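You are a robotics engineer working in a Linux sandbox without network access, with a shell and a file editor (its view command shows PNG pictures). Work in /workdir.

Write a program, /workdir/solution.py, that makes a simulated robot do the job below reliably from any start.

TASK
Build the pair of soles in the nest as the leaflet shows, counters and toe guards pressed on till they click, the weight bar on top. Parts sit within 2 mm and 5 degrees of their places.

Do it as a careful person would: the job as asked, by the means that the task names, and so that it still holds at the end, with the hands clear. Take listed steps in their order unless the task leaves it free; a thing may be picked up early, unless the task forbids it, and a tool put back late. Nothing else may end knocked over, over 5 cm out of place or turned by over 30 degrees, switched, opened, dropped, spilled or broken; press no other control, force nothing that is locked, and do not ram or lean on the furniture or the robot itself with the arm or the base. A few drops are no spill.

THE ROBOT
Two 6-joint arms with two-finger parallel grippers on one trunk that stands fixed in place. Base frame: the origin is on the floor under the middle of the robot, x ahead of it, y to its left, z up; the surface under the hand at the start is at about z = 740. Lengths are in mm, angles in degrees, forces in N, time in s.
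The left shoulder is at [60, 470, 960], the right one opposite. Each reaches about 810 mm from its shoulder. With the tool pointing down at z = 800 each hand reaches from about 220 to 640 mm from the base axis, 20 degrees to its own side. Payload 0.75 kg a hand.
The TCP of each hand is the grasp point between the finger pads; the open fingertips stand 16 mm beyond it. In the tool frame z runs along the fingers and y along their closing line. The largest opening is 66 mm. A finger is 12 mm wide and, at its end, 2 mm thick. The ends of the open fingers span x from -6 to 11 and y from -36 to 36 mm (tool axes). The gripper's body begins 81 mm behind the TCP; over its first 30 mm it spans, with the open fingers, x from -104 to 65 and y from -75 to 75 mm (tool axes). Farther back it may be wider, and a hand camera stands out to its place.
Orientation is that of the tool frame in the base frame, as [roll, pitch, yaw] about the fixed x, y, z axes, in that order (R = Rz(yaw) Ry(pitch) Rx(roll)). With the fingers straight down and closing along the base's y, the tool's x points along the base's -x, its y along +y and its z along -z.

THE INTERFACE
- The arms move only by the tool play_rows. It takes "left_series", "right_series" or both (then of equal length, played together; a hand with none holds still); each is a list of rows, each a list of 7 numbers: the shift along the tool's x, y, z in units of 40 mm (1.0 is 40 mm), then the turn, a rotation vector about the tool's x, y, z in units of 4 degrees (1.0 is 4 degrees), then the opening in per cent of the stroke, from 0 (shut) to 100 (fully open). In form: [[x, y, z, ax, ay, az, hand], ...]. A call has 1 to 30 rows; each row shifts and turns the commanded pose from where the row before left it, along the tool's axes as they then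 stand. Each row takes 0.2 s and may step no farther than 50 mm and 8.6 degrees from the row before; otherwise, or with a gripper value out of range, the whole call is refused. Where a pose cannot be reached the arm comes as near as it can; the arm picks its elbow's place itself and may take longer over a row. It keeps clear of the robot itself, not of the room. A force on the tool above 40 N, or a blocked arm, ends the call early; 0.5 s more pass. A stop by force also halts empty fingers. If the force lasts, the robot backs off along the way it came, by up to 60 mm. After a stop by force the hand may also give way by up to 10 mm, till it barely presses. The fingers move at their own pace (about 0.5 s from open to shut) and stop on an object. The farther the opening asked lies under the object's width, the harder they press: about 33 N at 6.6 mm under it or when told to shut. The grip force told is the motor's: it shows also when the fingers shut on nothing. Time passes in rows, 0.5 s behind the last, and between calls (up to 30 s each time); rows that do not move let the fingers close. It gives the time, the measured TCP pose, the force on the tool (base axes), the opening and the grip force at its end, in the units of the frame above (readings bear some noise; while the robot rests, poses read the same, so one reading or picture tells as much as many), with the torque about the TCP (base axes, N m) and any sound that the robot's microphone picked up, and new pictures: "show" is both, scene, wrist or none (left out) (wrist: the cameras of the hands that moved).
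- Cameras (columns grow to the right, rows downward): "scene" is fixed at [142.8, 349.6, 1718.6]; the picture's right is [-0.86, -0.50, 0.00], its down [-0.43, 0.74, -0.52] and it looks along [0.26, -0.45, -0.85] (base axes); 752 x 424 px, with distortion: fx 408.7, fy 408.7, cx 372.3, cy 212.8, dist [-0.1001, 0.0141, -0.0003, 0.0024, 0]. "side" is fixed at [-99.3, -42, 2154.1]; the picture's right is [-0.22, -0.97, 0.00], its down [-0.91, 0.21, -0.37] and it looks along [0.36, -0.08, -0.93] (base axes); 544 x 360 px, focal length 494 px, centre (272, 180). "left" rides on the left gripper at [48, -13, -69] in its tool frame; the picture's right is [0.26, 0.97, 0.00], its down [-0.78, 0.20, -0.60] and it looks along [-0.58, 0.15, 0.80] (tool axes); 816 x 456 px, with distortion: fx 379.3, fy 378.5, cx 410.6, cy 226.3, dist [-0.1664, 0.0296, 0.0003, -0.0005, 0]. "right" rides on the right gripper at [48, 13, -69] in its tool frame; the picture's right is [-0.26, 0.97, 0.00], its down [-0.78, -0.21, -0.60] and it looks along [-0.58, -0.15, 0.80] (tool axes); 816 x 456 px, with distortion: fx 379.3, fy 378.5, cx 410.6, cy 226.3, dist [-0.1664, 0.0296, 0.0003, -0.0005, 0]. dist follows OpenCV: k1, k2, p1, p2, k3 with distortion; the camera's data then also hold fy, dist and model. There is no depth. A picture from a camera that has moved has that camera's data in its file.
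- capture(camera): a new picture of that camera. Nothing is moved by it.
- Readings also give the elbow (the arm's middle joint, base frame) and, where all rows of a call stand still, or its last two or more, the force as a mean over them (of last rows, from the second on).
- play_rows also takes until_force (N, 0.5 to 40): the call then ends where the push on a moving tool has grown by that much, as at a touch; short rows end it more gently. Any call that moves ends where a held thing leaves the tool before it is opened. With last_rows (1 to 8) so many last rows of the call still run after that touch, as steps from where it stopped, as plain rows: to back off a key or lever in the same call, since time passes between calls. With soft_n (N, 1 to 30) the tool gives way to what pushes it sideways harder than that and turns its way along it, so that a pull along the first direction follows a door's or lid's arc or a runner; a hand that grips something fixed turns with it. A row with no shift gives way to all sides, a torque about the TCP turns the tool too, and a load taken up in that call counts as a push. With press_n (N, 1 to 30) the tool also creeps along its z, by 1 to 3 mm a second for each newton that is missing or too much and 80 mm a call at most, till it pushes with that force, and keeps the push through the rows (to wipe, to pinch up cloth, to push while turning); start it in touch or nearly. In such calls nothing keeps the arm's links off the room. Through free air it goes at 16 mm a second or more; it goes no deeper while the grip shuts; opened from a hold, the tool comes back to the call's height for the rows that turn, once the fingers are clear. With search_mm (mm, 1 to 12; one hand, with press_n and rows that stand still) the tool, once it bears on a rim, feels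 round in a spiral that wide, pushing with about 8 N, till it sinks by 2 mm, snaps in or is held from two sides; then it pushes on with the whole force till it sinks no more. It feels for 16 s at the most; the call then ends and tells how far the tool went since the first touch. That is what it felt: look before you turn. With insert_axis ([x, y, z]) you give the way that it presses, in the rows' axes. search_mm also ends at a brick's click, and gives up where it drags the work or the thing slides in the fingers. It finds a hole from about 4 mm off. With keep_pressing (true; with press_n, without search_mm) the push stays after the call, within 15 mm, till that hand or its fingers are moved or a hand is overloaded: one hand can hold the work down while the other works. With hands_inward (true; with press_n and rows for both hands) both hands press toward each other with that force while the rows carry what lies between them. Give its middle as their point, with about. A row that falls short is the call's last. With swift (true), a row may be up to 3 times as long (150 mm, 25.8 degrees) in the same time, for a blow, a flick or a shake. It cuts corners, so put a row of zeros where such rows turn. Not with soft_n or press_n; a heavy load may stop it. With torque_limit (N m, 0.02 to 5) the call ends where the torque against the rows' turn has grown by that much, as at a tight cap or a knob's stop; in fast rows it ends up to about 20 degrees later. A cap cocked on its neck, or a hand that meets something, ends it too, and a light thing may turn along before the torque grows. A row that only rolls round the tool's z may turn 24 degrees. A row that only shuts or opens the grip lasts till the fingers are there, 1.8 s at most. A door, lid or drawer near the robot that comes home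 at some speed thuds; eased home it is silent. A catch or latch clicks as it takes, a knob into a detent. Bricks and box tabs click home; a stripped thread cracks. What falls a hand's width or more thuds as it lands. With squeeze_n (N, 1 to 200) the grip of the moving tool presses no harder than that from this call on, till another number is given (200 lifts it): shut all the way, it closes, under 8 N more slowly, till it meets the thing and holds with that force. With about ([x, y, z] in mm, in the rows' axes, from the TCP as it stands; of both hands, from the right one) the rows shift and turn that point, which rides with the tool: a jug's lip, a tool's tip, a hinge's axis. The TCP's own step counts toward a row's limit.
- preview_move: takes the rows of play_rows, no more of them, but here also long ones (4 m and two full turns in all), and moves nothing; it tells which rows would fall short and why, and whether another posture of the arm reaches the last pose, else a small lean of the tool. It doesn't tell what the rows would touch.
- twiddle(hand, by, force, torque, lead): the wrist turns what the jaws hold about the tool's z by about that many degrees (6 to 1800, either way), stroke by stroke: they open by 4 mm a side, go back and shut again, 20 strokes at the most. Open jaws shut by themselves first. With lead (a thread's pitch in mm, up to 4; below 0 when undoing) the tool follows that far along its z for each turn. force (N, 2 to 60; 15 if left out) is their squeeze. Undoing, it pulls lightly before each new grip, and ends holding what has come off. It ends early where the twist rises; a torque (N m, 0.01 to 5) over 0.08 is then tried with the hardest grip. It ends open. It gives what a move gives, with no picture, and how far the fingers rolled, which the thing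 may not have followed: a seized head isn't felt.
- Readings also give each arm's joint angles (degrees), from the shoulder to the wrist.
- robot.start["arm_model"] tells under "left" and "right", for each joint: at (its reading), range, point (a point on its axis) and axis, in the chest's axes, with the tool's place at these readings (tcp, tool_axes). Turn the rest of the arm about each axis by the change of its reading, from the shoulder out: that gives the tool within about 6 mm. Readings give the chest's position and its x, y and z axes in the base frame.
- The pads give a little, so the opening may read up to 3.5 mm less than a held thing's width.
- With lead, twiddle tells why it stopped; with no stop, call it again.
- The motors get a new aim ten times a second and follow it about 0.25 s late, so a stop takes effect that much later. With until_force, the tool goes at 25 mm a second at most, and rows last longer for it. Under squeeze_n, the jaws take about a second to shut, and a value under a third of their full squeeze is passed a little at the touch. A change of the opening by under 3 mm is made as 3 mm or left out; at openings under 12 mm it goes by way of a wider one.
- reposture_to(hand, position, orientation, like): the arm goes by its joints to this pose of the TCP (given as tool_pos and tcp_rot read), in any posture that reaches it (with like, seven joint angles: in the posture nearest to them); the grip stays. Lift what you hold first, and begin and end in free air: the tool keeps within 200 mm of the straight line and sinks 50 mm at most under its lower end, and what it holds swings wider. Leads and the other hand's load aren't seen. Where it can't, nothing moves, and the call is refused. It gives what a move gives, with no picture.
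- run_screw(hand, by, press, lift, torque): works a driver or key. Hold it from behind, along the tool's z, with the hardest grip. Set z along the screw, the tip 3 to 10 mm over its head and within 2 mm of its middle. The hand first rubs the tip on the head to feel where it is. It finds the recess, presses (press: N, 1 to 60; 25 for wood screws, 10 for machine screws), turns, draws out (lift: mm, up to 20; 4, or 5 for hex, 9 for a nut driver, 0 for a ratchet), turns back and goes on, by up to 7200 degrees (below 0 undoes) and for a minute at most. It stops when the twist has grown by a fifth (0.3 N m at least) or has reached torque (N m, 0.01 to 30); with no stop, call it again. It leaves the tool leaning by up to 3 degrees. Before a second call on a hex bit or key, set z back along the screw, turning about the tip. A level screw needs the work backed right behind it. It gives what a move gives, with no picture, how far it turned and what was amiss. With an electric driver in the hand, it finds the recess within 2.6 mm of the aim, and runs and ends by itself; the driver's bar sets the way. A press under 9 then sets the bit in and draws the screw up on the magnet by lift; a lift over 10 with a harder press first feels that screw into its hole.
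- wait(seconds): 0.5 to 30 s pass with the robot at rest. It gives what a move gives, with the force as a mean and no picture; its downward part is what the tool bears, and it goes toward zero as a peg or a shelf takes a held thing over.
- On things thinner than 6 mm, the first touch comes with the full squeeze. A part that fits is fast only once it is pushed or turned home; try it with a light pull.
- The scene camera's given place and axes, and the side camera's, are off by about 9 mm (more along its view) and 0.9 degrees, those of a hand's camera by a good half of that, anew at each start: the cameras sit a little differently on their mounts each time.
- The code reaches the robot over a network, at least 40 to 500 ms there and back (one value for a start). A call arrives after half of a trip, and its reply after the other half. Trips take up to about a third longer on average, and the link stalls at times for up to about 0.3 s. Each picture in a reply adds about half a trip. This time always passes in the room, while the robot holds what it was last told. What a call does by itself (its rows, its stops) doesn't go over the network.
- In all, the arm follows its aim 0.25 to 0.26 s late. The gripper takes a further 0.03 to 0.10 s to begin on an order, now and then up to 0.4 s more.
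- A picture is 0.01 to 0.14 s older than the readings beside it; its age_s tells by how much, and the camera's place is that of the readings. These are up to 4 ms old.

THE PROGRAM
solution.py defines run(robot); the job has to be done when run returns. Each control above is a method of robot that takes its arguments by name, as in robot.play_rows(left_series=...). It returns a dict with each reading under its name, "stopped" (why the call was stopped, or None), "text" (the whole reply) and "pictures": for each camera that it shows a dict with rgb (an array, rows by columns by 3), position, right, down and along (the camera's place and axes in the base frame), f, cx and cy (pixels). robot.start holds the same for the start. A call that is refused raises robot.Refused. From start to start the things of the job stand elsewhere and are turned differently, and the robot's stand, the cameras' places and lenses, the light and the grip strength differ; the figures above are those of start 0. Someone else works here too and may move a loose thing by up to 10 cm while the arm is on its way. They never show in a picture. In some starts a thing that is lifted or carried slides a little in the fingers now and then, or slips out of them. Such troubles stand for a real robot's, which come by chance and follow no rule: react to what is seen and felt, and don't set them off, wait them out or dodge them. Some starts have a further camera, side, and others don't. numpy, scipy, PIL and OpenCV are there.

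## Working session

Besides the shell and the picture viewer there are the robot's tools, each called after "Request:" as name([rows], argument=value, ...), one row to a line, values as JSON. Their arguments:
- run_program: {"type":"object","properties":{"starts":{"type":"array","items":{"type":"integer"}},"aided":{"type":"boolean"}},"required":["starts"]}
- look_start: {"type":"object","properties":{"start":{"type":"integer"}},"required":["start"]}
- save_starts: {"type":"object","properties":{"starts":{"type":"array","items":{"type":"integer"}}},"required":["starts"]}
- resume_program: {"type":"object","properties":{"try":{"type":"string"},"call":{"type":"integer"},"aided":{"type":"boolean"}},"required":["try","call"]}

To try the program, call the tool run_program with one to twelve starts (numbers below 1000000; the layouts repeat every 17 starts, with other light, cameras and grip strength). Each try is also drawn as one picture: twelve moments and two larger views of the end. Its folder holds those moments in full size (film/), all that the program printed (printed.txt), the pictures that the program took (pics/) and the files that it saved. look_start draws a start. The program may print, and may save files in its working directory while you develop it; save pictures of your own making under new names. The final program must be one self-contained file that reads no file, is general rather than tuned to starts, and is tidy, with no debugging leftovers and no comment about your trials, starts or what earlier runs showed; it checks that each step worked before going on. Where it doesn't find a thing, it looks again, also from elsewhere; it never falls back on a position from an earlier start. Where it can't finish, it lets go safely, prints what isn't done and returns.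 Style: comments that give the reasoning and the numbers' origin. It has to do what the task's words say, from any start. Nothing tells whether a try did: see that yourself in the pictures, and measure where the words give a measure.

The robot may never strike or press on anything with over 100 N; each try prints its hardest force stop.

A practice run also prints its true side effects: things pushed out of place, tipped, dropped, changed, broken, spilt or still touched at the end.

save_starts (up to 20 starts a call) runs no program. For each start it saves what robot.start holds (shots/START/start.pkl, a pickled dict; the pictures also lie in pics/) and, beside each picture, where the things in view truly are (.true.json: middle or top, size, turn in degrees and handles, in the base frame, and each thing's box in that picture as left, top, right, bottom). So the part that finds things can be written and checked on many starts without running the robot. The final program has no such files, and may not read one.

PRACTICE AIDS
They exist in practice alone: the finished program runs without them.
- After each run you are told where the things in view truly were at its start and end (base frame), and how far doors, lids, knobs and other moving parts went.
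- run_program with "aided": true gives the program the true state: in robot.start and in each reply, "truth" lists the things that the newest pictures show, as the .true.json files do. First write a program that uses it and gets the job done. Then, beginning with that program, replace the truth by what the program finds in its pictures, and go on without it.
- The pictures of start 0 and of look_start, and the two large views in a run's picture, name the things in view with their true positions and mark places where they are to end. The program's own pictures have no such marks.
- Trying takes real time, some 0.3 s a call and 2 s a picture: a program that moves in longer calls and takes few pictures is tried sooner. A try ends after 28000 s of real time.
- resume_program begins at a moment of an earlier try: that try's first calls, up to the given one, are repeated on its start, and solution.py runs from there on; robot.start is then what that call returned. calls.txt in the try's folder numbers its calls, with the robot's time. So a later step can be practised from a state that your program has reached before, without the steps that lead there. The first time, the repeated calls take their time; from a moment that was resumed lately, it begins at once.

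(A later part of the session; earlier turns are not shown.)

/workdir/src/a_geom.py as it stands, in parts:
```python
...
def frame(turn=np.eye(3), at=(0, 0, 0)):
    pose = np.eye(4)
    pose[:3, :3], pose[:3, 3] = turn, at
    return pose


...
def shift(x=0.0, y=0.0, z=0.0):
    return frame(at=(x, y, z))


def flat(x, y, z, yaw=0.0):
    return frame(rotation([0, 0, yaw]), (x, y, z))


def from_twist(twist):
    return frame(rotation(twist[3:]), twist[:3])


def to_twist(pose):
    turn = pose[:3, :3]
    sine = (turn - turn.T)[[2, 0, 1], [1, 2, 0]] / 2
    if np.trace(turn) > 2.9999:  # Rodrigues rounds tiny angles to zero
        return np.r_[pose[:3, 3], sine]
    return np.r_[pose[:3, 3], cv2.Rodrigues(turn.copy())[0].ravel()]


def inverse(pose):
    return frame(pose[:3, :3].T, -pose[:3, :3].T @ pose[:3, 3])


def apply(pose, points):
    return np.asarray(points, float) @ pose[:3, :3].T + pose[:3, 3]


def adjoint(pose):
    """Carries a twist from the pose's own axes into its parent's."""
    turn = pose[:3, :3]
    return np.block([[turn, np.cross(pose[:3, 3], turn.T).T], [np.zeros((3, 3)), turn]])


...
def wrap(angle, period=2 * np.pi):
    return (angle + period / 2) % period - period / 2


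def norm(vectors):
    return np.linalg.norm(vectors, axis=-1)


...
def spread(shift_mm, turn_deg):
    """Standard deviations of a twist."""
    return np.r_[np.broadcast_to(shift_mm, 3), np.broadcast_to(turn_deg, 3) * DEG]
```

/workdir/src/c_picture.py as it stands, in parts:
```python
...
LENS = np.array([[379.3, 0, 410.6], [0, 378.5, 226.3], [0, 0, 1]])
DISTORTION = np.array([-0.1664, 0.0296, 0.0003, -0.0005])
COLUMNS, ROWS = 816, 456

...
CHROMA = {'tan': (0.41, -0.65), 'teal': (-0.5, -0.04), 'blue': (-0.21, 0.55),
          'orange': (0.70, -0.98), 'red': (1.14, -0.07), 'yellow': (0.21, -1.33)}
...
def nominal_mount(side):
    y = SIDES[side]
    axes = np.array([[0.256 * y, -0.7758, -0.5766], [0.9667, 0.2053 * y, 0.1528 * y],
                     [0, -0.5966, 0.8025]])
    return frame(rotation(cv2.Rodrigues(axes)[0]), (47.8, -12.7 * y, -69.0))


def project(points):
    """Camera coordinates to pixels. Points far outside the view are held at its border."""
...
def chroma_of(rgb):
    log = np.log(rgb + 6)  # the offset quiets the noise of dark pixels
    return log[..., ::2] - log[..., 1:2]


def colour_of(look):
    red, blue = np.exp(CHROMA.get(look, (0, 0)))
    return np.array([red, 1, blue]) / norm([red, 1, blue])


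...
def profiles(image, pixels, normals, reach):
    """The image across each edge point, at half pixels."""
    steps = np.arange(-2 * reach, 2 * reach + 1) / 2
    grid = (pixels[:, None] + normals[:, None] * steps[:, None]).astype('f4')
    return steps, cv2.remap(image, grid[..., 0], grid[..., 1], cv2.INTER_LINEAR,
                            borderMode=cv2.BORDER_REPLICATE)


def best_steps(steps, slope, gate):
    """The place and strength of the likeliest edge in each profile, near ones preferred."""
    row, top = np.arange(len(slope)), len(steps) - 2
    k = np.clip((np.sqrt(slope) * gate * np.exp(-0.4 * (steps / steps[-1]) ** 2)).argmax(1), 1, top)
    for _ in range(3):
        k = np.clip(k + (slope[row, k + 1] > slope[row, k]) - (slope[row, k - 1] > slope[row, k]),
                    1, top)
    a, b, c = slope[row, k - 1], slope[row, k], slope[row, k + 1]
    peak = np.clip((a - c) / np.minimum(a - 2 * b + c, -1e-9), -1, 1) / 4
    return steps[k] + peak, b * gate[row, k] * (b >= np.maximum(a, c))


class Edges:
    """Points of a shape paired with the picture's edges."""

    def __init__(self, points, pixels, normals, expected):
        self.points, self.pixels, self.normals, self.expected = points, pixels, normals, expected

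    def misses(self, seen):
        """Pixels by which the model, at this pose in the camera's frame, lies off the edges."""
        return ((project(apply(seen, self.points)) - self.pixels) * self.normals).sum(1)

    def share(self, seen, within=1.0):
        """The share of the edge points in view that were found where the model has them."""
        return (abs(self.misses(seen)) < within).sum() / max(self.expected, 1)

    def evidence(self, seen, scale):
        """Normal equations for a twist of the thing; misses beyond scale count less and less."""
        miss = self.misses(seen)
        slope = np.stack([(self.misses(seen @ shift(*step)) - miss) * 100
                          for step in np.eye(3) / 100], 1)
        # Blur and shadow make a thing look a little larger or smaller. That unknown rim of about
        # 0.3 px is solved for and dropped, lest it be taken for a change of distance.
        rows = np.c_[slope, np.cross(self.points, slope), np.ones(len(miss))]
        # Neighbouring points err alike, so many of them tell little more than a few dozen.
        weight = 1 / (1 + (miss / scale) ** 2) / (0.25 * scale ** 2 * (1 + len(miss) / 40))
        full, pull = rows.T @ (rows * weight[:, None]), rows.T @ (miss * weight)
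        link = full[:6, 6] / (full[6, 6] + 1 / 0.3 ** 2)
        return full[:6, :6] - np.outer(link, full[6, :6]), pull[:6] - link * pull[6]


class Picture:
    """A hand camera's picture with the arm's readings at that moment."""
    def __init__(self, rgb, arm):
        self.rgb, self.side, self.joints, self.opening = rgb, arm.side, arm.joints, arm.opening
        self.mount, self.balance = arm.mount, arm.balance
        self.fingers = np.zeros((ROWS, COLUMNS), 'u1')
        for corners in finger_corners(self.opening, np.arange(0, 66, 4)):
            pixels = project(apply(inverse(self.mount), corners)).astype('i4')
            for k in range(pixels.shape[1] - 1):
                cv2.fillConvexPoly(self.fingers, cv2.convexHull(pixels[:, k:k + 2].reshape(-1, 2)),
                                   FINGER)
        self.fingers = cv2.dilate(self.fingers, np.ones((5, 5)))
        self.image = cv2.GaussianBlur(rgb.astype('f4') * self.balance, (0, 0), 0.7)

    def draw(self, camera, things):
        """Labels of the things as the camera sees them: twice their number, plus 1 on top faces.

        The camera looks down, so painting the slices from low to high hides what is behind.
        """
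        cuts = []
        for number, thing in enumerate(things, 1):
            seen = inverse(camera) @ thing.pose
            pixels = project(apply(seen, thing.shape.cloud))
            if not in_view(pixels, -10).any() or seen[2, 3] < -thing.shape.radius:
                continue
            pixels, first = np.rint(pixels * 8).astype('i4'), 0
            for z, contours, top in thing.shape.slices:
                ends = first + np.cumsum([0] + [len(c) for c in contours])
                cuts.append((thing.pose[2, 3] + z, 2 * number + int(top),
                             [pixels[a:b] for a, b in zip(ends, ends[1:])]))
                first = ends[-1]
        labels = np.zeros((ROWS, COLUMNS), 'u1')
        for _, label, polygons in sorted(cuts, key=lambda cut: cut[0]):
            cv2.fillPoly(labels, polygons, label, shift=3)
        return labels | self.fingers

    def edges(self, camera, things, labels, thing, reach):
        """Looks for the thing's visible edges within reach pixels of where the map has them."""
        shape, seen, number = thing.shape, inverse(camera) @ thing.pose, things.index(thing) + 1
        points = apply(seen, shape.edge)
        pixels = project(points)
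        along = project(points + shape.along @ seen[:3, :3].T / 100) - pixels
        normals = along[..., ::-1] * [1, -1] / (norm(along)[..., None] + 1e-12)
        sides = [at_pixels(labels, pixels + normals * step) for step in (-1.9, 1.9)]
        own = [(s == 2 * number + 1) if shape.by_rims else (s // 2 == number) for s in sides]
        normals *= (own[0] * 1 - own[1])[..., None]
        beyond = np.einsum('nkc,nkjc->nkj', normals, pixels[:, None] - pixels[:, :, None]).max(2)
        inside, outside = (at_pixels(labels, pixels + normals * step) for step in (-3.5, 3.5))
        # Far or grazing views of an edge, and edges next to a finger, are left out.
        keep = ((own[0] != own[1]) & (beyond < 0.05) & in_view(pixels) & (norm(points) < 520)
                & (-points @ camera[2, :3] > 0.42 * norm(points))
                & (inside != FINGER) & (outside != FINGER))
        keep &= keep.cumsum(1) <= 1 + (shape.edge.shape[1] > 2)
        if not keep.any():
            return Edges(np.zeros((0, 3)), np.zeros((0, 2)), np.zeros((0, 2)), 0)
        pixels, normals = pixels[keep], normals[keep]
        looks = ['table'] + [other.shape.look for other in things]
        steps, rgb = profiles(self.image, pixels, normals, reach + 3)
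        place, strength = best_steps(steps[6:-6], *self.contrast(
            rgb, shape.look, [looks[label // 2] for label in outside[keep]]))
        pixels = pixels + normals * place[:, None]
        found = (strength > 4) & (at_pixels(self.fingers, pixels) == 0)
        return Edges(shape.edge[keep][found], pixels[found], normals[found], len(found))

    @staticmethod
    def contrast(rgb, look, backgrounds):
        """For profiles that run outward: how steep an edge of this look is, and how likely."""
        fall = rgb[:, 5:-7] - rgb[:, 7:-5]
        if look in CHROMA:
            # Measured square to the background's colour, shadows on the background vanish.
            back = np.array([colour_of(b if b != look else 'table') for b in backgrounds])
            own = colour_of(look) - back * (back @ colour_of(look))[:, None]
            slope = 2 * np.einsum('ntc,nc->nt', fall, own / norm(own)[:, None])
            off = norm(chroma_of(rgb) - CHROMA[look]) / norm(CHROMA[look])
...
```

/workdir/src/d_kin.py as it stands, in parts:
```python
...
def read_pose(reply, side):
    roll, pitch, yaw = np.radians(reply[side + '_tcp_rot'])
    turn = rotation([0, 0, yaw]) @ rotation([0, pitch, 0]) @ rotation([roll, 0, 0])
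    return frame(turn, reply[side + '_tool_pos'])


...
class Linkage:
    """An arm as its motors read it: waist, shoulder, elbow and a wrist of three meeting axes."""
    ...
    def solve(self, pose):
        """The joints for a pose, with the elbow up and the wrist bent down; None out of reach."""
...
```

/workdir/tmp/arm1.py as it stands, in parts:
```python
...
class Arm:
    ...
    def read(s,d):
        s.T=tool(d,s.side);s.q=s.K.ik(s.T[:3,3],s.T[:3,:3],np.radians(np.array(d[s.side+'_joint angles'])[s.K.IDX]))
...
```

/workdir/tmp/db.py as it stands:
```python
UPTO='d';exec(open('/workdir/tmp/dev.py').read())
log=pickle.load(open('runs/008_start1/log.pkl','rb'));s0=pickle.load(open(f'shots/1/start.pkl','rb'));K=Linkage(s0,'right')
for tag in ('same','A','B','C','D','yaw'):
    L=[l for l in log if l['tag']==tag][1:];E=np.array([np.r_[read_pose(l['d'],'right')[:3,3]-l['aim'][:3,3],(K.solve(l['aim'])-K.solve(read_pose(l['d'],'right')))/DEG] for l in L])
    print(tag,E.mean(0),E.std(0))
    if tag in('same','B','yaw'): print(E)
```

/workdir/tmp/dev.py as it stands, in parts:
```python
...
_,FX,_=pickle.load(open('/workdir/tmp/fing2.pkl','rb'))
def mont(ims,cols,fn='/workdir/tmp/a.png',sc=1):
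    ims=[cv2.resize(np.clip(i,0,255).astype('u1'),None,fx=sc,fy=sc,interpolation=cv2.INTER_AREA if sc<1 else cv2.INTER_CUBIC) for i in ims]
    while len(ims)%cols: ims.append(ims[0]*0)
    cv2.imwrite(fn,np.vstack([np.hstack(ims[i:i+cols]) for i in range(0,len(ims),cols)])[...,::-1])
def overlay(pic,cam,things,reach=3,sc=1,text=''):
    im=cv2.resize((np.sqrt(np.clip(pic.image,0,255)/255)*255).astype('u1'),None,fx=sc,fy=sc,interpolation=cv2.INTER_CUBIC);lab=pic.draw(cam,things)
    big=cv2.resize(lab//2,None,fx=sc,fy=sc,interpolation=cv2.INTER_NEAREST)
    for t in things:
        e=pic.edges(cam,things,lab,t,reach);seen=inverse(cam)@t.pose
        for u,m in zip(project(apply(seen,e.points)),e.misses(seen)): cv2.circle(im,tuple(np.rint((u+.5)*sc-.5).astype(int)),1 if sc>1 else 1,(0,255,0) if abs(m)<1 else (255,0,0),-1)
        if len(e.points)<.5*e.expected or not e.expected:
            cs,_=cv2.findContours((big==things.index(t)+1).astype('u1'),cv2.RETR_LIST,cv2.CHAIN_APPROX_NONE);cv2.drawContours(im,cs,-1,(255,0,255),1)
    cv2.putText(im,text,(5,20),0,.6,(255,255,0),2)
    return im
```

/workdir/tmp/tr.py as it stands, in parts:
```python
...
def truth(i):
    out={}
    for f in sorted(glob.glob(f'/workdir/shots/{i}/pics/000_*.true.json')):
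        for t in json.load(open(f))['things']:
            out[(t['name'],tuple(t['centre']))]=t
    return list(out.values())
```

```bash
cd /workdir; python tmp/db.py
```

```text
same [-0.4   0.22  0.   -0.12 -0.13  0.22  0.16 -0.37 -0.22] [0.28 0.46 0.41 0.05 0.07 0.12 0.03 0.13 0.14]
[[-0.1  -0.4  -0.2  -0.04 -0.04  0.03  0.17 -0.13 -0.13]
 [-0.4  -0.2  -0.3  -0.08 -0.12  0.14  0.17 -0.31 -0.18]
 [-0.9   0.2  -0.6  -0.17 -0.22  0.24  0.17 -0.45 -0.36]
 [-0.2   0.9   0.4  -0.17 -0.19  0.43  0.17 -0.52 -0.46]
 [-0.2   0.7   0.1  -0.12 -0.16  0.3   0.09 -0.36 -0.06]
 [-0.6   0.1   0.6  -0.13 -0.03  0.2   0.17 -0.45 -0.12]]
A [-0.55  0.1   0.27 -0.15 -0.03  0.12  0.24 -0.29 -0.3 ] [0.53 0.5  0.53 0.06 0.13 0.15 0.16 0.16 0.21]
B [-0.78  0.37  0.96 -0.23 -0.    0.23  0.33 -0.5  -0.27] [0.42 0.54 0.97 0.09 0.11 0.23 0.18 0.26 0.22]
[[-0.71 -0.06 -0.4  -0.22 -0.07  0.04  0.43 -0.18 -0.56]
 [-1.15 -0.07 -1.4  -0.16 -0.25  0.11  0.17 -0.29 -0.26]
 [-1.38 -0.29  0.2  -0.26  0.09 -0.11  0.42 -0.19 -0.5 ]
 [-0.44 -0.51  0.6  -0.03  0.05  0.04  0.08 -0.31  0.03]
 [-1.05 -0.28  0.8  -0.23  0.04  0.12  0.42 -0.51 -0.37]
 [-1.46  0.41  1.5  -0.24  0.2  -0.    0.17 -0.34 -0.23]
 [-0.56  0.24  1.4  -0.3  -0.01  0.34  0.59 -0.69 -0.52]
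 [-0.8   0.18  0.5  -0.16 -0.03  0.17  0.17 -0.42 -0.05]
 [-1.36  0.71  1.3  -0.35  0.09  0.13  0.43 -0.44 -0.49]
 [-0.3   0.44  1.   -0.13  0.09  0.07  0.17 -0.16 -0.03]
 [-0.61  1.2   1.   -0.36 -0.11  0.43  0.51 -0.6  -0.45]
 [-0.73  0.8   1.9  -0.21 -0.04  0.51  0.17 -0.89  0.  ]
 [-0.42  0.56  1.2  -0.28 -0.12  0.49  0.51 -0.79 -0.27]
 [-0.76  0.87  2.3  -0.18  0.12  0.32  0.09 -0.65  0.07]
 [ 0.06  1.4   2.5  -0.35 -0.09  0.73  0.59 -1.   -0.48]]
C [-0.64  0.57  2.56 -0.24  0.1   0.42  0.33 -0.85 -0.3 ] [0.54 0.45 0.89 0.08 0.14 0.22 0.11 0.26 0.16]
D [-0.27  0.45  2.45 -0.1   0.06  0.45  0.08 -0.84 -0.05] [0.5  0.36 0.57 0.06 0.12 0.12 0.05 0.07 0.07]
yaw [ -4.22  -3.17 -12.13  -0.14  -1.62   0.03   0.1   -0.61  -0.11] [0.72 0.6  1.36 0.03 0.14 0.09 0.09 0.09 0.28]
[[ -6.    -4.3  -15.    -0.17  -1.91  -0.14   0.03  -0.72   0.05]
 [ -5.6   -4.2  -14.5   -0.17  -1.84  -0.14   0.09  -0.66   0.01]
 [ -5.2   -4.4  -14.2   -0.15  -1.83  -0.09   0.18  -0.72  -0.41]
 [ -5.1   -4.2  -13.9   -0.16  -1.79  -0.09   0.2   -0.68  -0.54]
 [ -5.2   -3.8  -13.4   -0.19  -1.76  -0.01   0.14  -0.77  -0.53]
 [ -5.2   -3.4  -13.1   -0.16  -1.7   -0.06  -0.03  -0.65   0.18]
 [ -4.    -3.4  -13.    -0.13  -1.7   -0.02   0.18  -0.48  -0.2 ]
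 [ -4.    -2.9  -12.8   -0.14  -1.7    0.02   0.09  -0.45   0.33]
 [ -4.2   -2.9  -12.6   -0.11  -1.69   0.06  -0.02  -0.56   0.42]
 [ -3.7   -3.4  -12.3   -0.12  -1.63   0.01   0.23  -0.52  -0.42]
 [ -3.8   -3.2  -12.1   -0.13  -1.66   0.1    0.18  -0.65  -0.2 ]
 [ -3.8   -3.   -11.9   -0.12  -1.62   0.08   0.12  -0.59  -0.37]
 [ -3.6   -3.   -11.5   -0.09  -1.56   0.07   0.08  -0.57  -0.11]
 [ -3.7   -2.7  -11.3   -0.12  -1.61   0.21   0.07  -0.74   0.06]
 [ -3.6   -2.7  -11.    -0.11  -1.57   0.21   0.07  -0.75   0.07]
 [ -3.8   -2.7  -11.2   -0.13  -1.51   0.06   0.08  -0.55  -0.16]
 [ -3.8   -2.7  -11.1   -0.13  -1.53   0.11   0.08  -0.63  -0.16]
 [ -3.9   -2.8  -11.    -0.09  -1.45   0.01  -0.03  -0.53   0.44]
 [ -3.6   -3.   -10.8   -0.15  -1.45   0.05   0.24  -0.59  -0.06]
 [ -3.8   -2.8  -10.7   -0.14  -1.4   -0.01   0.11  -0.5   -0.08]
 [ -3.9   -2.4  -10.6   -0.16  -1.46   0.11   0.06  -0.63  -0.18]
 [ -3.8   -2.4  -10.5   -0.11  -1.46   0.13  -0.06  -0.65  -0.26]
 [ -3.8   -2.6  -10.4   -0.2   -1.39   0.03   0.23  -0.55  -0.51]]
```

```bash
cd /workdir; cat >> src/d_kin.py <<'E'

class Calibration:
    """How the true hand differs from the readings: a twist of the arm's base, zero errors of
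    joints 2 to 5, and a twist of the hand. Those of joints 1 and 6 are part of the twists."""

    SPREAD = np.r_[spread((8, 8, 3), (0.4, 0.4, 1.5)), np.array([0.5, 0.5, 3, 2]) * DEG,
                   spread((0.7, 0.7, 1), (0.25, 0.25, 4))]

    def __init__(self, linkage):
        self.linkage, self.value, self.prior = linkage, np.zeros(16), np.zeros(16)

    def parts(self, value):
        shoulder = self.linkage.shoulder
        return (shift(*shoulder) @ from_twist(value[:6]) @ shift(*-shoulder),
                np.r_[0, value[6:10], 0], from_twist(value[10:]))

    def hand(self, joints, change=0.0):
        base, zero, tool = self.parts(self.value + change)
        return base @ self.linkage.pose(joints + zero) @ tool

    def joints(self, hand):
        base, zero, tool = self.parts(self.value)
        joints = self.linkage.solve(inverse(base) @ hand @ inverse(tool))
        return None if joints is None else wrap(joints - zero)

    def slopes(self, joints):
        back = inverse(self.hand(joints))
        return np.array([to_twist(back @ self.hand(joints, d)) for d in np.eye(16) / 1e4]).T * 1e4

    def offset(self):
        return self.value - self.prior

    def correct(self, step):
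        self.value = self.value + step

E
cat > src/e_map.py <<'E'

# ---------------------------------------------------------------- the map

class Thing:
    """A thing and its estimated pose: value is in the room, or in the hand while it is held."""

    def __init__(self, name, pose):
        self.name, self.shape = name, SHAPES[name]
        self.kind = name.removeprefix('left ').removeprefix('right ')
        self.foot = name.split()[0] if name != self.kind else None
        self.value = self.prior = pose
        self.holder = None  # the arm that holds it
        self.seat = None  # where in the nest it belongs, once that is decided
        self.done = False

    @property
    def pose(self):
        return self.holder.hand @ self.value if self.holder else self.value

    def offset(self):
        return to_twist(inverse(self.prior) @ self.value)

    def correct(self, step):
        self.value = self.value @ from_twist(step)


class Map:
    """Both arms' calibrations and all things' poses, estimated together from picture edges.

    It is a Kalman filter whose update is iterated: fit() moves the values to suit some pictures
    and the priors, commit() makes the result the new priors.
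    """

    WOBBLE = spread(0.3, 0.08)  # what the calibration leaves unexplained in a single picture

    def __init__(self, calibrations):
        self.calibrations, self.things, self.slots = calibrations, [], {}
        self.covariance = self.posterior = np.zeros((0, 0))
        for calibration in calibrations.values():
            self.reset(calibration, Calibration.SPREAD)

    def reset(self, node, deviation):
        """Forgets what is known of a node but its value, which is now known to this deviation."""
        if node not in self.slots:
            self.slots[node] = len(self.covariance) + np.arange(len(deviation))
            self.covariance = np.pad(self.covariance, (0, len(deviation)))
        slot = self.slots[node]
        self.covariance[slot] = self.covariance[:, slot] = 0
        self.covariance[slot, slot] = deviation ** 2
        node.prior = node.value

    def loosen(self, node, deviation):
        self.covariance[self.slots[node], self.slots[node]] += deviation ** 2

    def add(self, thing, deviation):
        self.things.append(thing)
        self.reset(thing, deviation)
        return thing

    def put(self, thing, value, deviation):
        thing.value = value
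        self.reset(thing, deviation)

    def named(self, name):
        return [thing for thing in self.things if name in (thing.name, thing.kind)]

    def hand(self, picture):
        return self.calibrations[picture.side].hand(picture.joints) @ from_twist(picture.wobble)

    def camera(self, picture):
        return self.hand(picture) @ picture.mount

    def seen(self, picture, thing):
        """The thing's pose in the camera's frame."""
        if thing.holder and thing.holder.side == picture.side:
            return inverse(picture.mount) @ thing.value
        return inverse(self.camera(picture)) @ thing.pose

    def match(self, picture, reach, only=None):
        """Pairs things with edges. reach is in pixels, one number or a function of the thing."""
        camera = self.camera(picture)
        scene = [(thing, camera @ self.seen(picture, thing)) for thing in self.things]
        labels = picture.draw(camera, scene)
        for number, (thing, _) in enumerate(scene):
            if (only is None or thing in only) and thing not in picture.ignored:
                pixels = reach(thing) if callable(reach) else reach
                picture.found[thing] = picture.edges(camera, scene, labels, number, pixels)

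    def step(self, pictures):
        """One Gauss-Newton step on all values and on each picture's wobble."""
        size = len(self.covariance)
        matrix = np.zeros((size + 6 * len(pictures),) * 2)
        matrix[:size, :size] = np.linalg.inv(self.covariance)
        offsets = np.concatenate([node.offset() for node in self.slots])
        vector = np.r_[matrix[:size, :size] @ offsets,
                       np.concatenate([p.wobble / self.WOBBLE ** 2 for p in pictures])]
        for k, picture in enumerate(pictures):
            calibration, own = self.calibrations[picture.side], size + 6 * k + np.arange(6)
            matrix[own, own] += self.WOBBLE ** -2
            of_hand = np.c_[calibration.slopes(picture.joints), np.eye(6)]
            for thing, edges in picture.found.items():
                if len(edges.points) < 6 or thing in picture.ignored:
                    continue
                seen, slopes, slot = self.seen(picture, thing), np.eye(6), self.slots[thing]
                if not thing.holder:
                    slopes = np.c_[slopes, -adjoint(inverse(picture.mount @ seen)) @ of_hand]
                    slot = np.r_[slot, self.slots[calibration], own]
                weight, pull = edges.evidence(seen)
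                matrix[np.ix_(slot, slot)] += slopes.T @ weight @ slopes
                vector[slot] += slopes.T @ pull
        posterior = np.linalg.inv(matrix)
        step = -posterior @ vector
        self.posterior = (posterior + posterior.T)[:size, :size] / 2
        for node, slot in self.slots.items():
            node.correct(step[slot])
        for picture, change in zip(pictures, step[size:].reshape(-1, 6)):
            picture.wobble = picture.wobble + change

    def fit(self, pictures, reaches, only=None):
        for reach in reaches:
            for picture in pictures:
                self.match(picture, reach, only)
            self.step(pictures)
            self.step(pictures)

    def commit(self):
        self.covariance = self.posterior.copy()
        for node in self.slots:
            node.prior = node.value

    def support(self, pictures, thing):
        """How many of the thing's edge points the pictures confirm, and how many they should."""
        pairs = [(p.found[thing], self.seen(p, thing)) for p in pictures if thing in p.found]
        return sum(e.hits(seen) for e, seen in pairs), sum(e.expected for e, _ in pairs)

E
python - <<'E'
s=open('src/c_picture.py').read()
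s=s.replace("""    def __init__(self, points, pixels, normals, expected):
        self.points, self.pixels, self.normals, self.expected = points, pixels, normals, expected
""","""    def __init__(self, points, pixels, normals, expected, reach):
        self.points, self.pixels, self.normals, self.expected = points, pixels, normals, expected
        self.scale = max(reach / 4, 0.7)  # misses beyond this many pixels count less and less
""")
s=s.replace('''    def share(self, seen, within=1.0):
        """The share of the edge points in view that were found where the model has them."""
        return (abs(self.misses(seen)) < within).sum() / max(self.expected, 1)

    def evidence(self, seen, scale):
        """Normal equations for a twist of the thing; misses beyond scale count less and less."""
        miss = self.misses(seen)
''','''    def hits(self, seen):
        """The number of points found where the model has them, to a pixel or a third of a mm."""
        close = np.maximum(1, LENS[0, 0] / 3 / norm(apply(seen, self.points)))
        return int((abs(self.misses(seen)) < close).sum())

    def evidence(self, seen):
        """Normal equations for a twist of the thing."""
        miss, scale = self.misses(seen), self.scale
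''')
s=s.replace("""        self.fingers = np.zeros((ROWS""","""        self.wobble, self.found, self.ignored = np.zeros(6), {}, set()
        self.fingers = np.zeros((ROWS""")
s=s.replace("def draw(self, camera, things):","def draw(self, camera, scene):").replace('"""Labels of the things as the camera sees them: twice their number, plus 1 on top faces.','"""Labels of the scene\'s (thing, pose) pairs: twice their number from 1, plus 1 on top faces.')
s=s.replace("""for number, thing in enumerate(things, 1):
            seen = inverse(camera) @ thing.pose""","""for number, (thing, pose) in enumerate(scene, 1):
            seen = inverse(camera) @ pose""").replace("thing.pose[2, 3] + z,","pose[2, 3] + z,")
s=s.replace("def edges(self, camera, things, labels, thing, reach):","def edges(self, camera, scene, labels, index, reach):").replace("Looks for the thing's visible edges within reach pixels of where the map has them.","Looks for one thing's visible edges within reach pixels of where the scene has them.")
s=s.replace("shape, seen, number = thing.shape, inverse(camera) @ thing.pose, things.index(thing) + 1","shape, seen, number = scene[index][0].shape, inverse(camera) @ scene[index][1], index + 1")
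s=s.replace("np.zeros((0, 2)), 0)","np.zeros((0, 2)), 0, reach)").replace("[other.shape.look for other in things]","[thing.shape.look for thing, _ in scene]").replace("normals[found], len(found))","normals[found], len(found), reach)")
open('src/c_picture.py','w').write(s)
s=open('tmp/dev.py').read()
s=s[:s.index('def overlay')]+'''def overlay(W,pic,sc=1,text='',crop=None):
    im=cv2.resize((np.sqrt(np.clip(pic.image,0,255)/255)*255).astype('u1'),None,fx=sc,fy=sc,interpolation=cv2.INTER_CUBIC);cam=W.camera(pic);scene=[(t,cam@W.seen(pic,t)) for t in W.things];lab=pic.draw(cam,scene)
    big=cv2.resize(lab//2,None,fx=sc,fy=sc,interpolation=cv2.INTER_NEAREST)
    for k,t in enumerate(W.things):
        e=pic.edges(cam,scene,lab,k,3);seen=W.seen(pic,t)
        for u,m in zip(project(apply(seen,e.points)),e.misses(seen)): cv2.circle(im,tuple(np.rint((u+.5)*sc-.5).astype(int)),1,(0,255,0) if abs(m)<1 else (255,0,0),-1)
        if len(e.points)<.5*e.expected or not e.expected:
            cs,_=cv2.findContours((big==k+1).astype('u1'),cv2.RETR_LIST,cv2.CHAIN_APPROX_NONE);cv2.drawContours(im,cs,-1,(255,0,255),1)
    if crop: im=im[crop[0]*sc:crop[1]*sc,crop[2]*sc:crop[3]*sc].copy()
    cv2.putText(im,text,(5,20),0,.6,(255,255,0),2)
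    return im
NS=types.SimpleNamespace
'''
open('tmp/dev.py','w').write(s)
E
cat > tmp/cal2.py <<'E'
UPTO='e';exec(open('/workdir/tmp/dev.py').read())
def balance(ims):
    p=np.vstack([i[::4,::4].reshape(-1,3) for i in ims]).astype('f4');p=p[(p.min(1)>70)&(p.max(1)<235)];c=np.log(p[:,::2]/p[:,1:2]);m=np.median(c,0)
    for r in (.2,.1,.05,.05): m=np.median(c[norm(c-m)<r],0)
    return np.exp([-m[0],0,-m[1]]).astype('f4')
def load(run,st,tags):
    start,log=pickle.load(open(f'runs/{run}/log.pkl','rb'));P=[];W=Map({s:Calibration(Linkage(start,s)) for s in SIDES})
    for s in SIDES:
        L=[l for l in log if l['side']==s and s in l['d']['pictures'] and l['tag'] in tags];b=balance([l['d']['pictures'][s]['rgb'] for l in L])
        for l in L:
            d=l['d'];p=Picture(d['pictures'][s]['rgb'],NS(side=s,joints=W.calibrations[s].linkage.solve(read_pose(d,s)),opening=d[s+'_width'],mount=nominal_mount(s)@from_twist(FX[2*st+(s=='right')]),balance=b));p.tag=l['tag'];P.append(p)
    return P,W
NEST={12:(370,45),6:(320,-5),7:(370,-55)}
def solved(st):
    P,W=load(f'005_start{st}',st,('nest','blue'));W.add(Thing('nest',flat(*NEST[st],748.2)),spread([3,3,.3],[.02,.02,1]))
    for t in truth(st):
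        if t['name'] in SHAPES and t['name'] not in('shank','nest') and 'counter' not in t['name'] and 'guard' not in t['name'] and t['tilt']==0:
            W.add(Thing(t['name'],flat(*t['centre'][:2],t['foot_top_z'][0],(t['yaw']+90)*DEG)),spread([.4,.4,.1],[.02,.02,.4]))
    done=[]
    for s in SIDES:
        for k,p in enumerate([p for p in P if p.side==s]):
            done.append(p)
            for L in ((50,40,30,30,20,20,12,8,4) if k<2 else (20,12,6,3)): W.match(p,L);W.step(done)
    W.fit(P,(12,6,3,3));return P,W
if __name__=='__main__':
  for st in NEST:
    t0=time.time();P,W=solved(st);print(st,time.time()-t0,W.things[0].pose[:3,3])
    for s in SIDES: print(W.calibrations[s].value/np.where(Calibration.SPREAD<.2,DEG,1))
    print('wobble',np.array([p.wobble for p in P]).std(0)/spread(1,1))
    for t in W.things:
        r=np.concatenate([p.found[t].misses(W.seen(p,t)) for p in P]);h,n=W.support(P,t);print('%s %d/%d %.2f %.2f'%(t.name,h,n,np.median(r),np.median(abs(r-np.median(r)))),end='; ')
    print()
    pickle.dump([dict(tag=p.tag,side=p.side,rgb=p.rgb,balance=p.balance,mount=p.mount,cam=W.camera(p),joints=p.joints) for p in P],open(f'tmp/cal{st}.pkl','wb'))
E
python tmp/cal2.py
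```

```text
12 13.91203260421753 [370.25  45.09 748.08]
[-4.2  -4.   -1.77  0.2  -0.36 -1.58  0.43 -0.46  4.97 -0.5  -0.21  0.19 -0.28  0.17 -0.09 -4.47]
[ 5.22 -2.78 -0.82  0.13 -0.31 -0.61  0.14  0.11  2.34  1.49 -0.42  0.28 -0.27 -0.05 -0.03  1.67]
wobble [0.16 0.13 0.15 0.03 0.04 0.05]
nest 4751/4898 0.29 0.20; left outsole 1025/1113 0.44 0.19; left midsole 1994/2026 -0.05 0.15; heel cushion 150/179 0.70 0.13; ball pad 117/171 0.88 0.16; side pad 234/268 0.74 0.11; left insole 385/440 0.24 0.26; right outsole 1043/1083 0.36 0.17; right midsole 1483/1484 -0.08 0.12; heel cushion 384/435 0.73 0.13; ball pad 125/162 0.78 0.18; side pad 392/438 0.68 0.12; right insole 445/529 0.04 0.24; weight bar 2212/2423 -0.04 0.33; 
6 12.124645709991455 [320.18  -5.01 748.16]
[-1.95 -1.39  0.15  0.07 -0.24 -0.42  0.03  0.32  1.5  -0.85 -0.33  0.22  0.01  0.14 -0.08  2.27]
[-12.9    1.65  -0.75  -0.12  -0.38   0.04   0.41  -0.29  -0.56  -3.23  -0.39   0.22  -0.13  -0.08   0.1    4.22]
wobble [0.17 0.16 0.16 0.03 0.04 0.05]
nest 4667/4822 0.22 0.21; left outsole 899/1071 0.52 0.23; left midsole 1683/1689 -0.05 0.13; heel cushion 178/227 0.73 0.14; ball pad 127/215 0.91 0.19; side pad 103/136 0.82 0.19; left insole 371/429 0.29 0.18; right outsole 949/1004 0.36 0.16; right midsole 1757/1794 -0.09 0.13; heel cushion 282/341 0.65 0.18; ball pad 190/254 0.76 0.18; side pad 179/188 0.56 0.12; right insole 412/469 -0.13 0.26; weight bar 1859/2024 -0.10 0.29; 
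7 13.105663299560547 [370.25 -55.08 748.05]
[-2.02  2.89 -0.67 -0.09 -0.45  0.95  0.2   0.21 -3.1  -0.65 -0.44  0.16 -0.37  0.1  -0.07 -3.65]
[-2.02 -4.07 -0.83  0.34 -0.04 -1.18 -0.06  0.05  4.05 -0.63 -0.45  0.23 -0.37 -0.1   0.01 -6.93]
wobble [0.16 0.14 0.17 0.04 0.04 0.05]
nest 4614/4699 0.20 0.20; left outsole 937/1139 0.51 0.25; left midsole 1707/1770 -0.09 0.15; heel cushion 117/160 0.82 0.12; ball pad 258/383 0.82 0.23; side pad 59/88 0.80 0.18; left insole 348/465 0.24 0.39; right outsole 1069/1156 0.31 0.17; right midsole 2358/2458 -0.03 0.12; heel cushion 188/200 0.59 0.12; ball pad 163/183 0.65 0.14; side pad 318/330 0.53 0.11; right insole 522/601 -0.03 0.25; weight bar 1858/2033 -0.05 0.31; 
```

```bash
cd /workdir; cat > tmp/o.py <<'E'
__name__='x';exec(open('/workdir/tmp/cal2.py').read())
D={}
for st in NEST:
    P,W=solved(st)
    for t in W.things:
        for p in P:
            e=p.found[t];seen=W.seen(p,t);X=apply(seen,e.points);cam=W.camera(p)
            D.setdefault(t.kind,[]).append(np.c_[e.misses(seen),norm(X),e.points[:,2]>1,-X@cam[2,:3]/norm(X)])
for k,d in D.items():
    d=np.vstack(d);print(k)
    for top in (0,1):
        print('   top' if top else '   bot',end=' ')
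        for a,b in ((0,170),(170,220),(220,300),(300,520)):
            m=(d[:,2]==top)&(d[:,1]>a)&(d[:,1]<b);print('%4d %5.2f'%(m.sum(),np.median(d[m,0]) if m.any() else 0),end=' |')
        for a,b in ((.4,.7),(.7,.85),(.85,.95),(.95,1)):
            m=(d[:,2]==top)&(d[:,3]>a)&(d[:,3]<b);print('  %5.2f'%(np.median(d[m,0]) if m.any() else 0),end='')
        print()
ims=[]
for t in W.things:
    if t.kind in('heel cushion','ball pad','side pad'):
        c=[(norm(W.seen(p,t)[:3,3]),i) for i,p in enumerate(P) if len(p.found[t].points)>34]
        if c:
            p=P[min(c)[1]];u=project(W.seen(p,t)[:3,3]).astype(int);u=np.clip(u,45,[770,410]);ims.append(overlay(W,p,5,'%d'%min(c)[0],(u[1]-45,u[1]+45,u[0]-45,u[0]+45)))
mont(ims,3)
E
python tmp/o.py
```

```text
nest
   bot   85  0.35 | 881  0.24 |3386  0.32 |2696  0.17 |   0.25   0.25   0.27   0.20
   top   71  0.48 |1221  0.15 |3260  0.31 |2674  0.19 |   0.29   0.16   0.34   0.01
outsole
   bot    7 -0.22 | 336  0.49 | 908  0.48 |1513  0.55 |   0.52   0.51   0.54   0.47
   top    3 -0.17 | 421  0.14 |1358  0.38 |1760  0.37 |   0.39   0.40   0.23   0.10
midsole
   bot    0  0.00 |   0  0.00 |   0  0.00 |   0  0.00 |   0.00   0.00   0.00   0.00
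   top    0  0.00 |1034  0.03 |5463 -0.03 |4542 -0.13 |  -0.13  -0.02  -0.00   0.04
heel cushion
   bot   18  0.68 |  51  0.74 | 163  0.79 | 508  0.77 |   0.76   0.80   0.85   1.45
   top   36  0.54 |  52  0.83 | 197  0.73 | 451  0.62 |   0.66   0.64   0.54   0.00
ball pad
   bot    0  0.00 |  40  0.77 | 196  0.89 | 409  0.88 |   0.88   0.89   0.80   0.00
   top    0  0.00 |  34  0.67 | 194  0.79 | 435  0.73 |   0.76   0.67   0.28   0.00
side pad
   bot    0  0.00 |  65  0.70 | 252  0.65 | 448  0.71 |   0.68   0.70   0.86   0.00
   top    0  0.00 |  69  0.60 | 210  0.60 | 369  0.65 |   0.64   0.59   0.60   0.00
insole
   bot   16  0.90 | 163  1.32 | 568  0.10 | 471  0.15 |  -0.07   0.57   0.76   0.00
   top    0  0.00 | 265  0.13 | 756 -0.02 | 514  0.16 |   0.15   0.09  -0.02  -0.27
weight bar
   bot    0  0.00 |   0  0.00 |   0  0.00 |   0  0.00 |   0.00   0.00   0.00   0.00
   top  577  0.38 | 827  0.34 |1938 -0.12 |2916 -0.18 |  -0.16  -0.03   0.33   0.47
```

View /workdir/tmp/a.png

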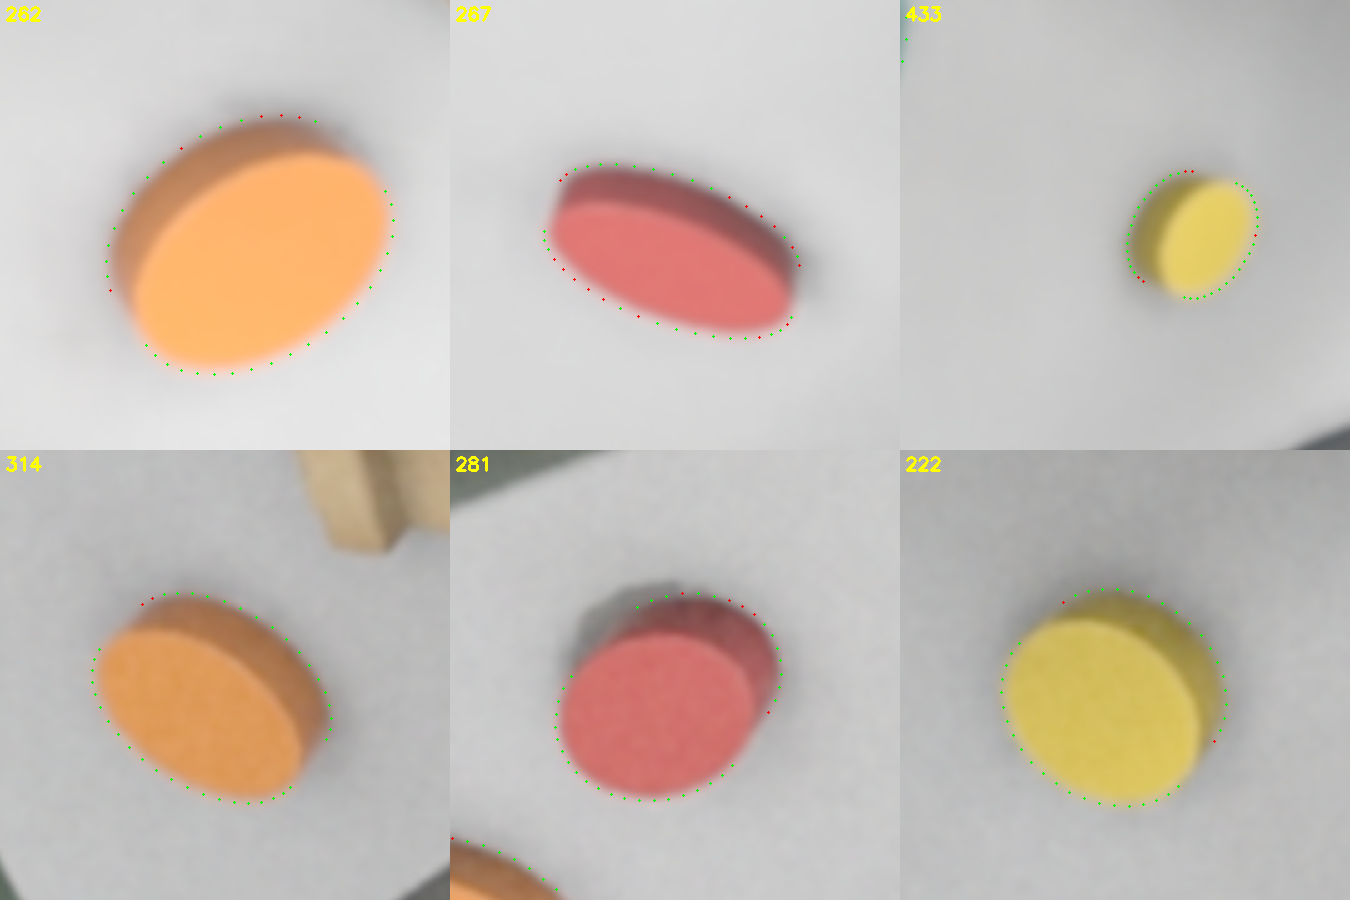

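```bash
cd /workdir; python - <<'E'
s=open('src/c_picture.py').read()
a=s.index('def best_steps');b=s.index('class Edges')
s=s[:a]+'''def best_steps(steps, score, slope):
    """The place and score of the likeliest edge in each profile, near ones preferred."""
    row, top = np.arange(len(slope)), len(steps) - 2
    k = np.clip((score * np.exp(-0.4 * (steps / steps[-1]) ** 2)).argmax(1), 1, top)
    best = score[row, k]
    for _ in range(3):
        k = np.clip(k + (slope[row, k + 1] > slope[row, k]) - (slope[row, k - 1] > slope[row, k]),
                    1, top)
    a, b, c = slope[row, k - 1], slope[row, k], slope[row, k + 1]
    peak = np.clip((a - c) / np.minimum(a - 2 * b + c, -1e-9), -1, 1) / 4
    return steps[k] + peak, best * (b >= np.maximum(a, c))


def edge_scores(light, look, backgrounds):
    """For profiles that run outward: how likely an edge of this look is, and how steep.

    The lens blurs light, not grey values, so only the slope of the light marks the true edge.
    """
    rgb, scores = light ** (1 / GAMMA), []
    for values, power in ((rgb, 1), (light, GAMMA)):
        fall = values[:, 5:-7] - values[:, 7:-5]
        if look in CHROMA:
            # Measured square to the background's colour, shadows on the background vanish.
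            back = np.array([colour_of(b if b != look else 'table', power) for b in backgrounds])
            own = colour_of(look, power) - back * (back @ colour_of(look, power))[:, None]
            scores.append(2 * np.einsum('ntc,nc->nt', fall, own / norm(own)[:, None]))
        else:
            fall = 1.7 * fall.mean(2)
            scores.append({'white': fall, 'steel': abs(fall)}.get(look, -fall))
    if look in CHROMA:
        alike = likeness(rgb, look)
        gate = 2 * (alike[:, :-12] - alike[:, 12:]) - 0.4
    else:
        gate = 2 - norm(chroma_of(rgb[:, :-12])) / 0.2
    return np.sqrt(np.maximum(scores[0], 0)) * np.clip(gate, 0, 1), scores[1]


'''+s[b:]
s=s[:s.index('    @staticmethod\n    def contrast')]
s=s.replace('''def colour_of(look):
    red, blue = np.exp(CHROMA.get(look, (0, 0)))
''','''def likeness(rgb, look):
    """From 0 to 1, how near the colours are to a coloured look."""
    return np.clip(1.5 - 1.6 * norm(chroma_of(rgb) - CHROMA[look]) / norm(CHROMA[look]), 0, 1)


def colour_of(look, power):
    red, blue = np.exp(CHROMA.get(look, (0, 0))) ** power
''')
s=s.replace("COLUMNS, ROWS = 816, 456","COLUMNS, ROWS, GAMMA = 816, 456, 2.2")
s=s.replace("self.image = cv2.GaussianBlur(rgb.astype('f4') * self.balance, (0, 0), 0.7)","self.light = cv2.GaussianBlur((rgb * self.balance).astype('f4') ** GAMMA, (0, 0), 0.7)")
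s=s.replace("steps, rgb = profiles(self.image,","steps, light = profiles(self.light,").replace("""*self.contrast(
            rgb, shape.look""","""*edge_scores(
            light, shape.look""").replace("(strength > 4)","(strength > 1.8)")
open('src/c_picture.py','w').write(s)
s=open('tmp/dev.py').read().replace("np.clip(pic.image,0,255)","np.clip(pic.light**(1/GAMMA),0,255)");open('tmp/dev.py','w').write(s)
E
python tmp/o.py
```

```text
nest
   bot   84  0.13 | 883 -0.03 |3383  0.04 |2695 -0.04 |  -0.01  -0.03   0.03   0.03
   top   74  0.14 |1222 -0.09 |3263  0.04 |2679 -0.05 |   0.03  -0.06   0.05  -0.22
outsole
   bot    2 -1.40 | 189  0.86 | 606  1.11 |1019  1.49 |   1.49   1.39   1.17   0.41
   top    3  0.49 | 428  0.25 |1308  0.41 |1717  0.45 |   0.51   0.41   0.22   0.23
midsole
   bot    0  0.00 |   0  0.00 |   0  0.00 |   0  0.00 |   0.00   0.00   0.00   0.00
   top    0  0.00 | 963  0.17 |4910  0.11 |4153  0.01 |   0.02   0.11   0.13   0.18
heel cushion
   bot   16  0.58 |  40  0.26 | 109  0.12 | 341 -0.04 |  -0.01   0.20   0.85   2.05
   top   37  0.52 |  51  0.45 | 178  0.12 | 398  0.04 |   0.06   0.31   0.49   0.00
ball pad
   bot    0  0.00 |  25 -0.15 |  90  0.47 | 170  1.14 |   1.23   0.23   0.17   0.00
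   top    0  0.00 |  27  0.08 | 180  0.09 | 380 -0.02 |  -0.01   0.06   0.01   0.00
side pad
   bot    0  0.00 |  61  0.14 | 168  0.01 | 266 -0.14 |  -0.08  -0.04   0.26   0.00
   top    0  0.00 |  74  0.19 | 207  0.09 | 333  0.00 |   0.02   0.15   0.24   0.00
insole
   bot   17  0.58 | 120  0.78 | 374 -0.32 | 213 -0.18 |  -0.19   0.10  -0.40  -0.33
   top    0  0.00 | 263 -0.28 | 651 -0.47 | 484 -0.29 |  -0.30  -0.30  -0.59  -0.57
weight bar
   bot    0  0.00 |   0  0.00 |   0  0.00 |   0  0.00 |   0.00   0.00   0.00   0.00
   top  544  0.57 | 687  0.39 |1840 -0.10 |2614 -0.09 |  -0.11   0.05   0.49   0.75
```

```bash
cd /workdir; python - <<'E'
s=open('src/c_picture.py').read()
a=s.index('def best_steps');b=s.index('class Edges')
s=s[:a]+'''def best_steps(steps, rgb, weights, gate):
    """The place and strength of the likeliest edge in each profile, near ones preferred.

    An edge is a fall of the colours weighted by weights; gate says how likely it is the right one.
    """
    steps, falls = steps[6:-6], (rgb[:, 5:-7] - rgb[:, 7:-5]) * weights
    slope, row, top = np.maximum(falls.sum(2), 0), np.arange(len(rgb)), len(steps) - 2
    k = (np.sqrt(slope) * gate * np.exp(-0.4 * (steps / steps[-1]) ** 2)).argmax(1).clip(1, top)
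    for _ in range(3):
        k = np.clip(k + (slope[row, k + 1] > slope[row, k]) - (slope[row, k - 1] > slope[row, k]),
                    1, top)
    a, b, c = slope[row, k - 1], slope[row, k], slope[row, k + 1]
    peak = np.clip((a - c) / np.minimum(a - 2 * b + c, -1e-9), -1, 1) / 4
    # The lens blurs light, not grey values, so the bright side bleeds over by up to a pixel.
    ratio = np.log((rgb[row, k + 11] + 6) / (rgb[row, k + 1] + 6)).clip(-1.6, 1.6)
    bleed = 0.55 * np.average(ratio, 1, abs(falls[row, k]) + 1e-6)
    return steps[k] + peak + bleed, b * gate[row, k] * (b >= np.maximum(a, c))


def edge_cues(rgb, look, backgrounds):
    """The weights and the gate that pick out a look's edges in profiles that run outward."""
    if look in CHROMA:
        # Measured square to the background's colour, shadows on the background vanish.
        back = np.array([colour_of(other if other != look else 'table') for other in backgrounds])
        own = colour_of(look) - back * (back @ colour_of(look))[:, None]
        alike = likeness(rgb, look)
        return (2 * (own / norm(own)[:, None])[:, None],
                np.clip(2 * (alike[:, :-12] - alike[:, 12:]) - 0.4, 0, 1))
    either = np.sign((rgb[:, 5:-7] - rgb[:, 7:-5]).sum(2, keepdims=True))
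    return (0.57 * {'white': 1, 'steel': either}.get(look, -1),
            np.clip(2 - norm(chroma_of(rgb[:, :-12])) / 0.2, 0, 1))


'''+s[b:]
s=s.replace('''def colour_of(look, power):
    red, blue = np.exp(CHROMA.get(look, (0, 0))) ** power
''','''def colour_of(look):
    red, blue = np.exp(CHROMA.get(look, (0, 0)))
''')
s=s.replace("COLUMNS, ROWS, GAMMA = 816, 456, 2.2","COLUMNS, ROWS = 816, 456")
s=s.replace("self.light = cv2.GaussianBlur((rgb * self.balance).astype('f4') ** GAMMA, (0, 0), 0.7)","self.image = cv2.GaussianBlur((rgb * self.balance).astype('f4'), (0, 0), 0.7)")
s=s.replace("steps, light = profiles(self.light,","steps, rgb = profiles(self.image,").replace("""steps[6:-6], *edge_scores(
            light, shape.look""","""steps, rgb, *edge_cues(
            rgb, shape.look""").replace("(strength > 1.8)","(strength > 4)")
open('src/c_picture.py','w').write(s.rstrip()+'\n\n')
s=open('tmp/dev.py').read().replace("np.clip(pic.light**(1/GAMMA),0,255)","np.clip(pic.image,0,255)");open('tmp/dev.py','w').write(s)
E
python tmp/o.py; python tmp/cal2.py | grep -A1 wobble
```

```text
nest
   bot   83  0.03 | 880 -0.23 |3391 -0.18 |2706 -0.29 |  -0.21  -0.27  -0.21  -0.28
   top   71  0.04 |1218 -0.39 |3263 -0.17 |2676 -0.26 |  -0.19  -0.32  -0.11  -0.50
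outsole
   bot    7 -0.30 | 337  0.07 | 909  0.06 |1513 -0.05 |  -0.06   0.04   0.04   0.18
   top    3  0.17 | 423  0.00 |1354  0.03 |1746 -0.14 |  -0.11  -0.02   0.01  -0.06
midsole
   bot    0  0.00 |   0  0.00 |   0  0.00 |   0  0.00 |   0.00   0.00   0.00   0.00
   top    0  0.00 |1037  0.33 |5460  0.27 |4533  0.19 |   0.19   0.29   0.29   0.35
heel cushion
   bot   18  0.47 |  53  0.46 | 162  0.34 | 510  0.27 |   0.29   0.42   0.49   1.69
   top   37  0.40 |  50  0.49 | 196  0.32 | 451  0.22 |   0.25   0.37   0.40   0.00
ball pad
   bot    0  0.00 |  41  0.39 | 197  0.38 | 410  0.33 |   0.33   0.40   0.43   0.00
   top    0  0.00 |  34  0.33 | 194  0.34 | 435  0.23 |   0.27   0.23   0.11   0.00
side pad
   bot    0  0.00 |  66  0.31 | 253  0.21 | 445  0.22 |   0.21   0.22   0.51   0.00
   top    0  0.00 |  72  0.35 | 207  0.20 | 371  0.23 |   0.21   0.25   0.36   0.00
insole
   bot   17  0.78 | 160  1.53 | 567 -0.08 | 460  0.30 |   0.09   0.60   1.19  -0.29
   top    0  0.00 | 267  0.10 | 757 -0.23 | 513  0.14 |   0.12   0.05  -0.31  -0.49
weight bar
   bot    0  0.00 |   0  0.00 |   0  0.00 |   0  0.00 |   0.00   0.00   0.00   0.00
   top  581  0.71 | 826  0.66 |1945  0.08 |2914  0.02 |  -0.01   0.22   0.71   0.93
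wobble [0.15 0.13 0.16 0.04 0.04 0.04]
nest 4819/4903 -0.19 0.22; left outsole 1049/1111 -0.04 0.19; left midsole 2001/2027 0.25 0.14; heel cushion 167/180 0.21 0.14; ball pad 159/171 0.35 0.14; side pad 253/268 0.30 0.11; left insole 376/440 0.16 0.29; right outsole 1042/1080 -0.08 0.16; right midsole 1483/1484 0.21 0.13; heel cushion 418/434 0.32 0.12; ball pad 148/161 0.30 0.15; side pad 412/438 0.28 0.13; right insole 439/528 -0.06 0.30; weight bar 2127/2423 0.21 0.34; 
--
wobble [0.14 0.15 0.17 0.03 0.03 0.04]
nest 4657/4823 -0.24 0.23; left outsole 978/1070 0.07 0.19; left midsole 1687/1691 0.27 0.13; heel cushion 196/227 0.31 0.14; ball pad 182/215 0.43 0.16; side pad 131/139 0.34 0.17; left insole 358/429 0.20 0.27; right outsole 956/1001 -0.09 0.17; right midsole 1749/1788 0.22 0.14; heel cushion 308/339 0.29 0.17; ball pad 229/254 0.24 0.16; side pad 183/186 0.13 0.10; right insole 399/466 -0.13 0.29; weight bar 1783/2029 0.10 0.31; 
--
wobble [0.15 0.16 0.18 0.04 0.05 0.05]
nest 4604/4705 -0.28 0.23; left outsole 1040/1140 0.09 0.24; left midsole 1713/1770 0.24 0.16; heel cushion 138/160 0.43 0.14; ball pad 334/384 0.32 0.20; side pad 70/88 0.49 0.15; left insole 323/465 0.16 0.48; right outsole 1087/1152 -0.13 0.17; right midsole 2358/2457 0.26 0.13; heel cushion 195/200 0.15 0.11; ball pad 175/183 0.14 0.15; side pad 325/330 0.10 0.11; right insole 501/601 -0.04 0.33; weight bar 1770/2031 0.16 0.34; 
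```

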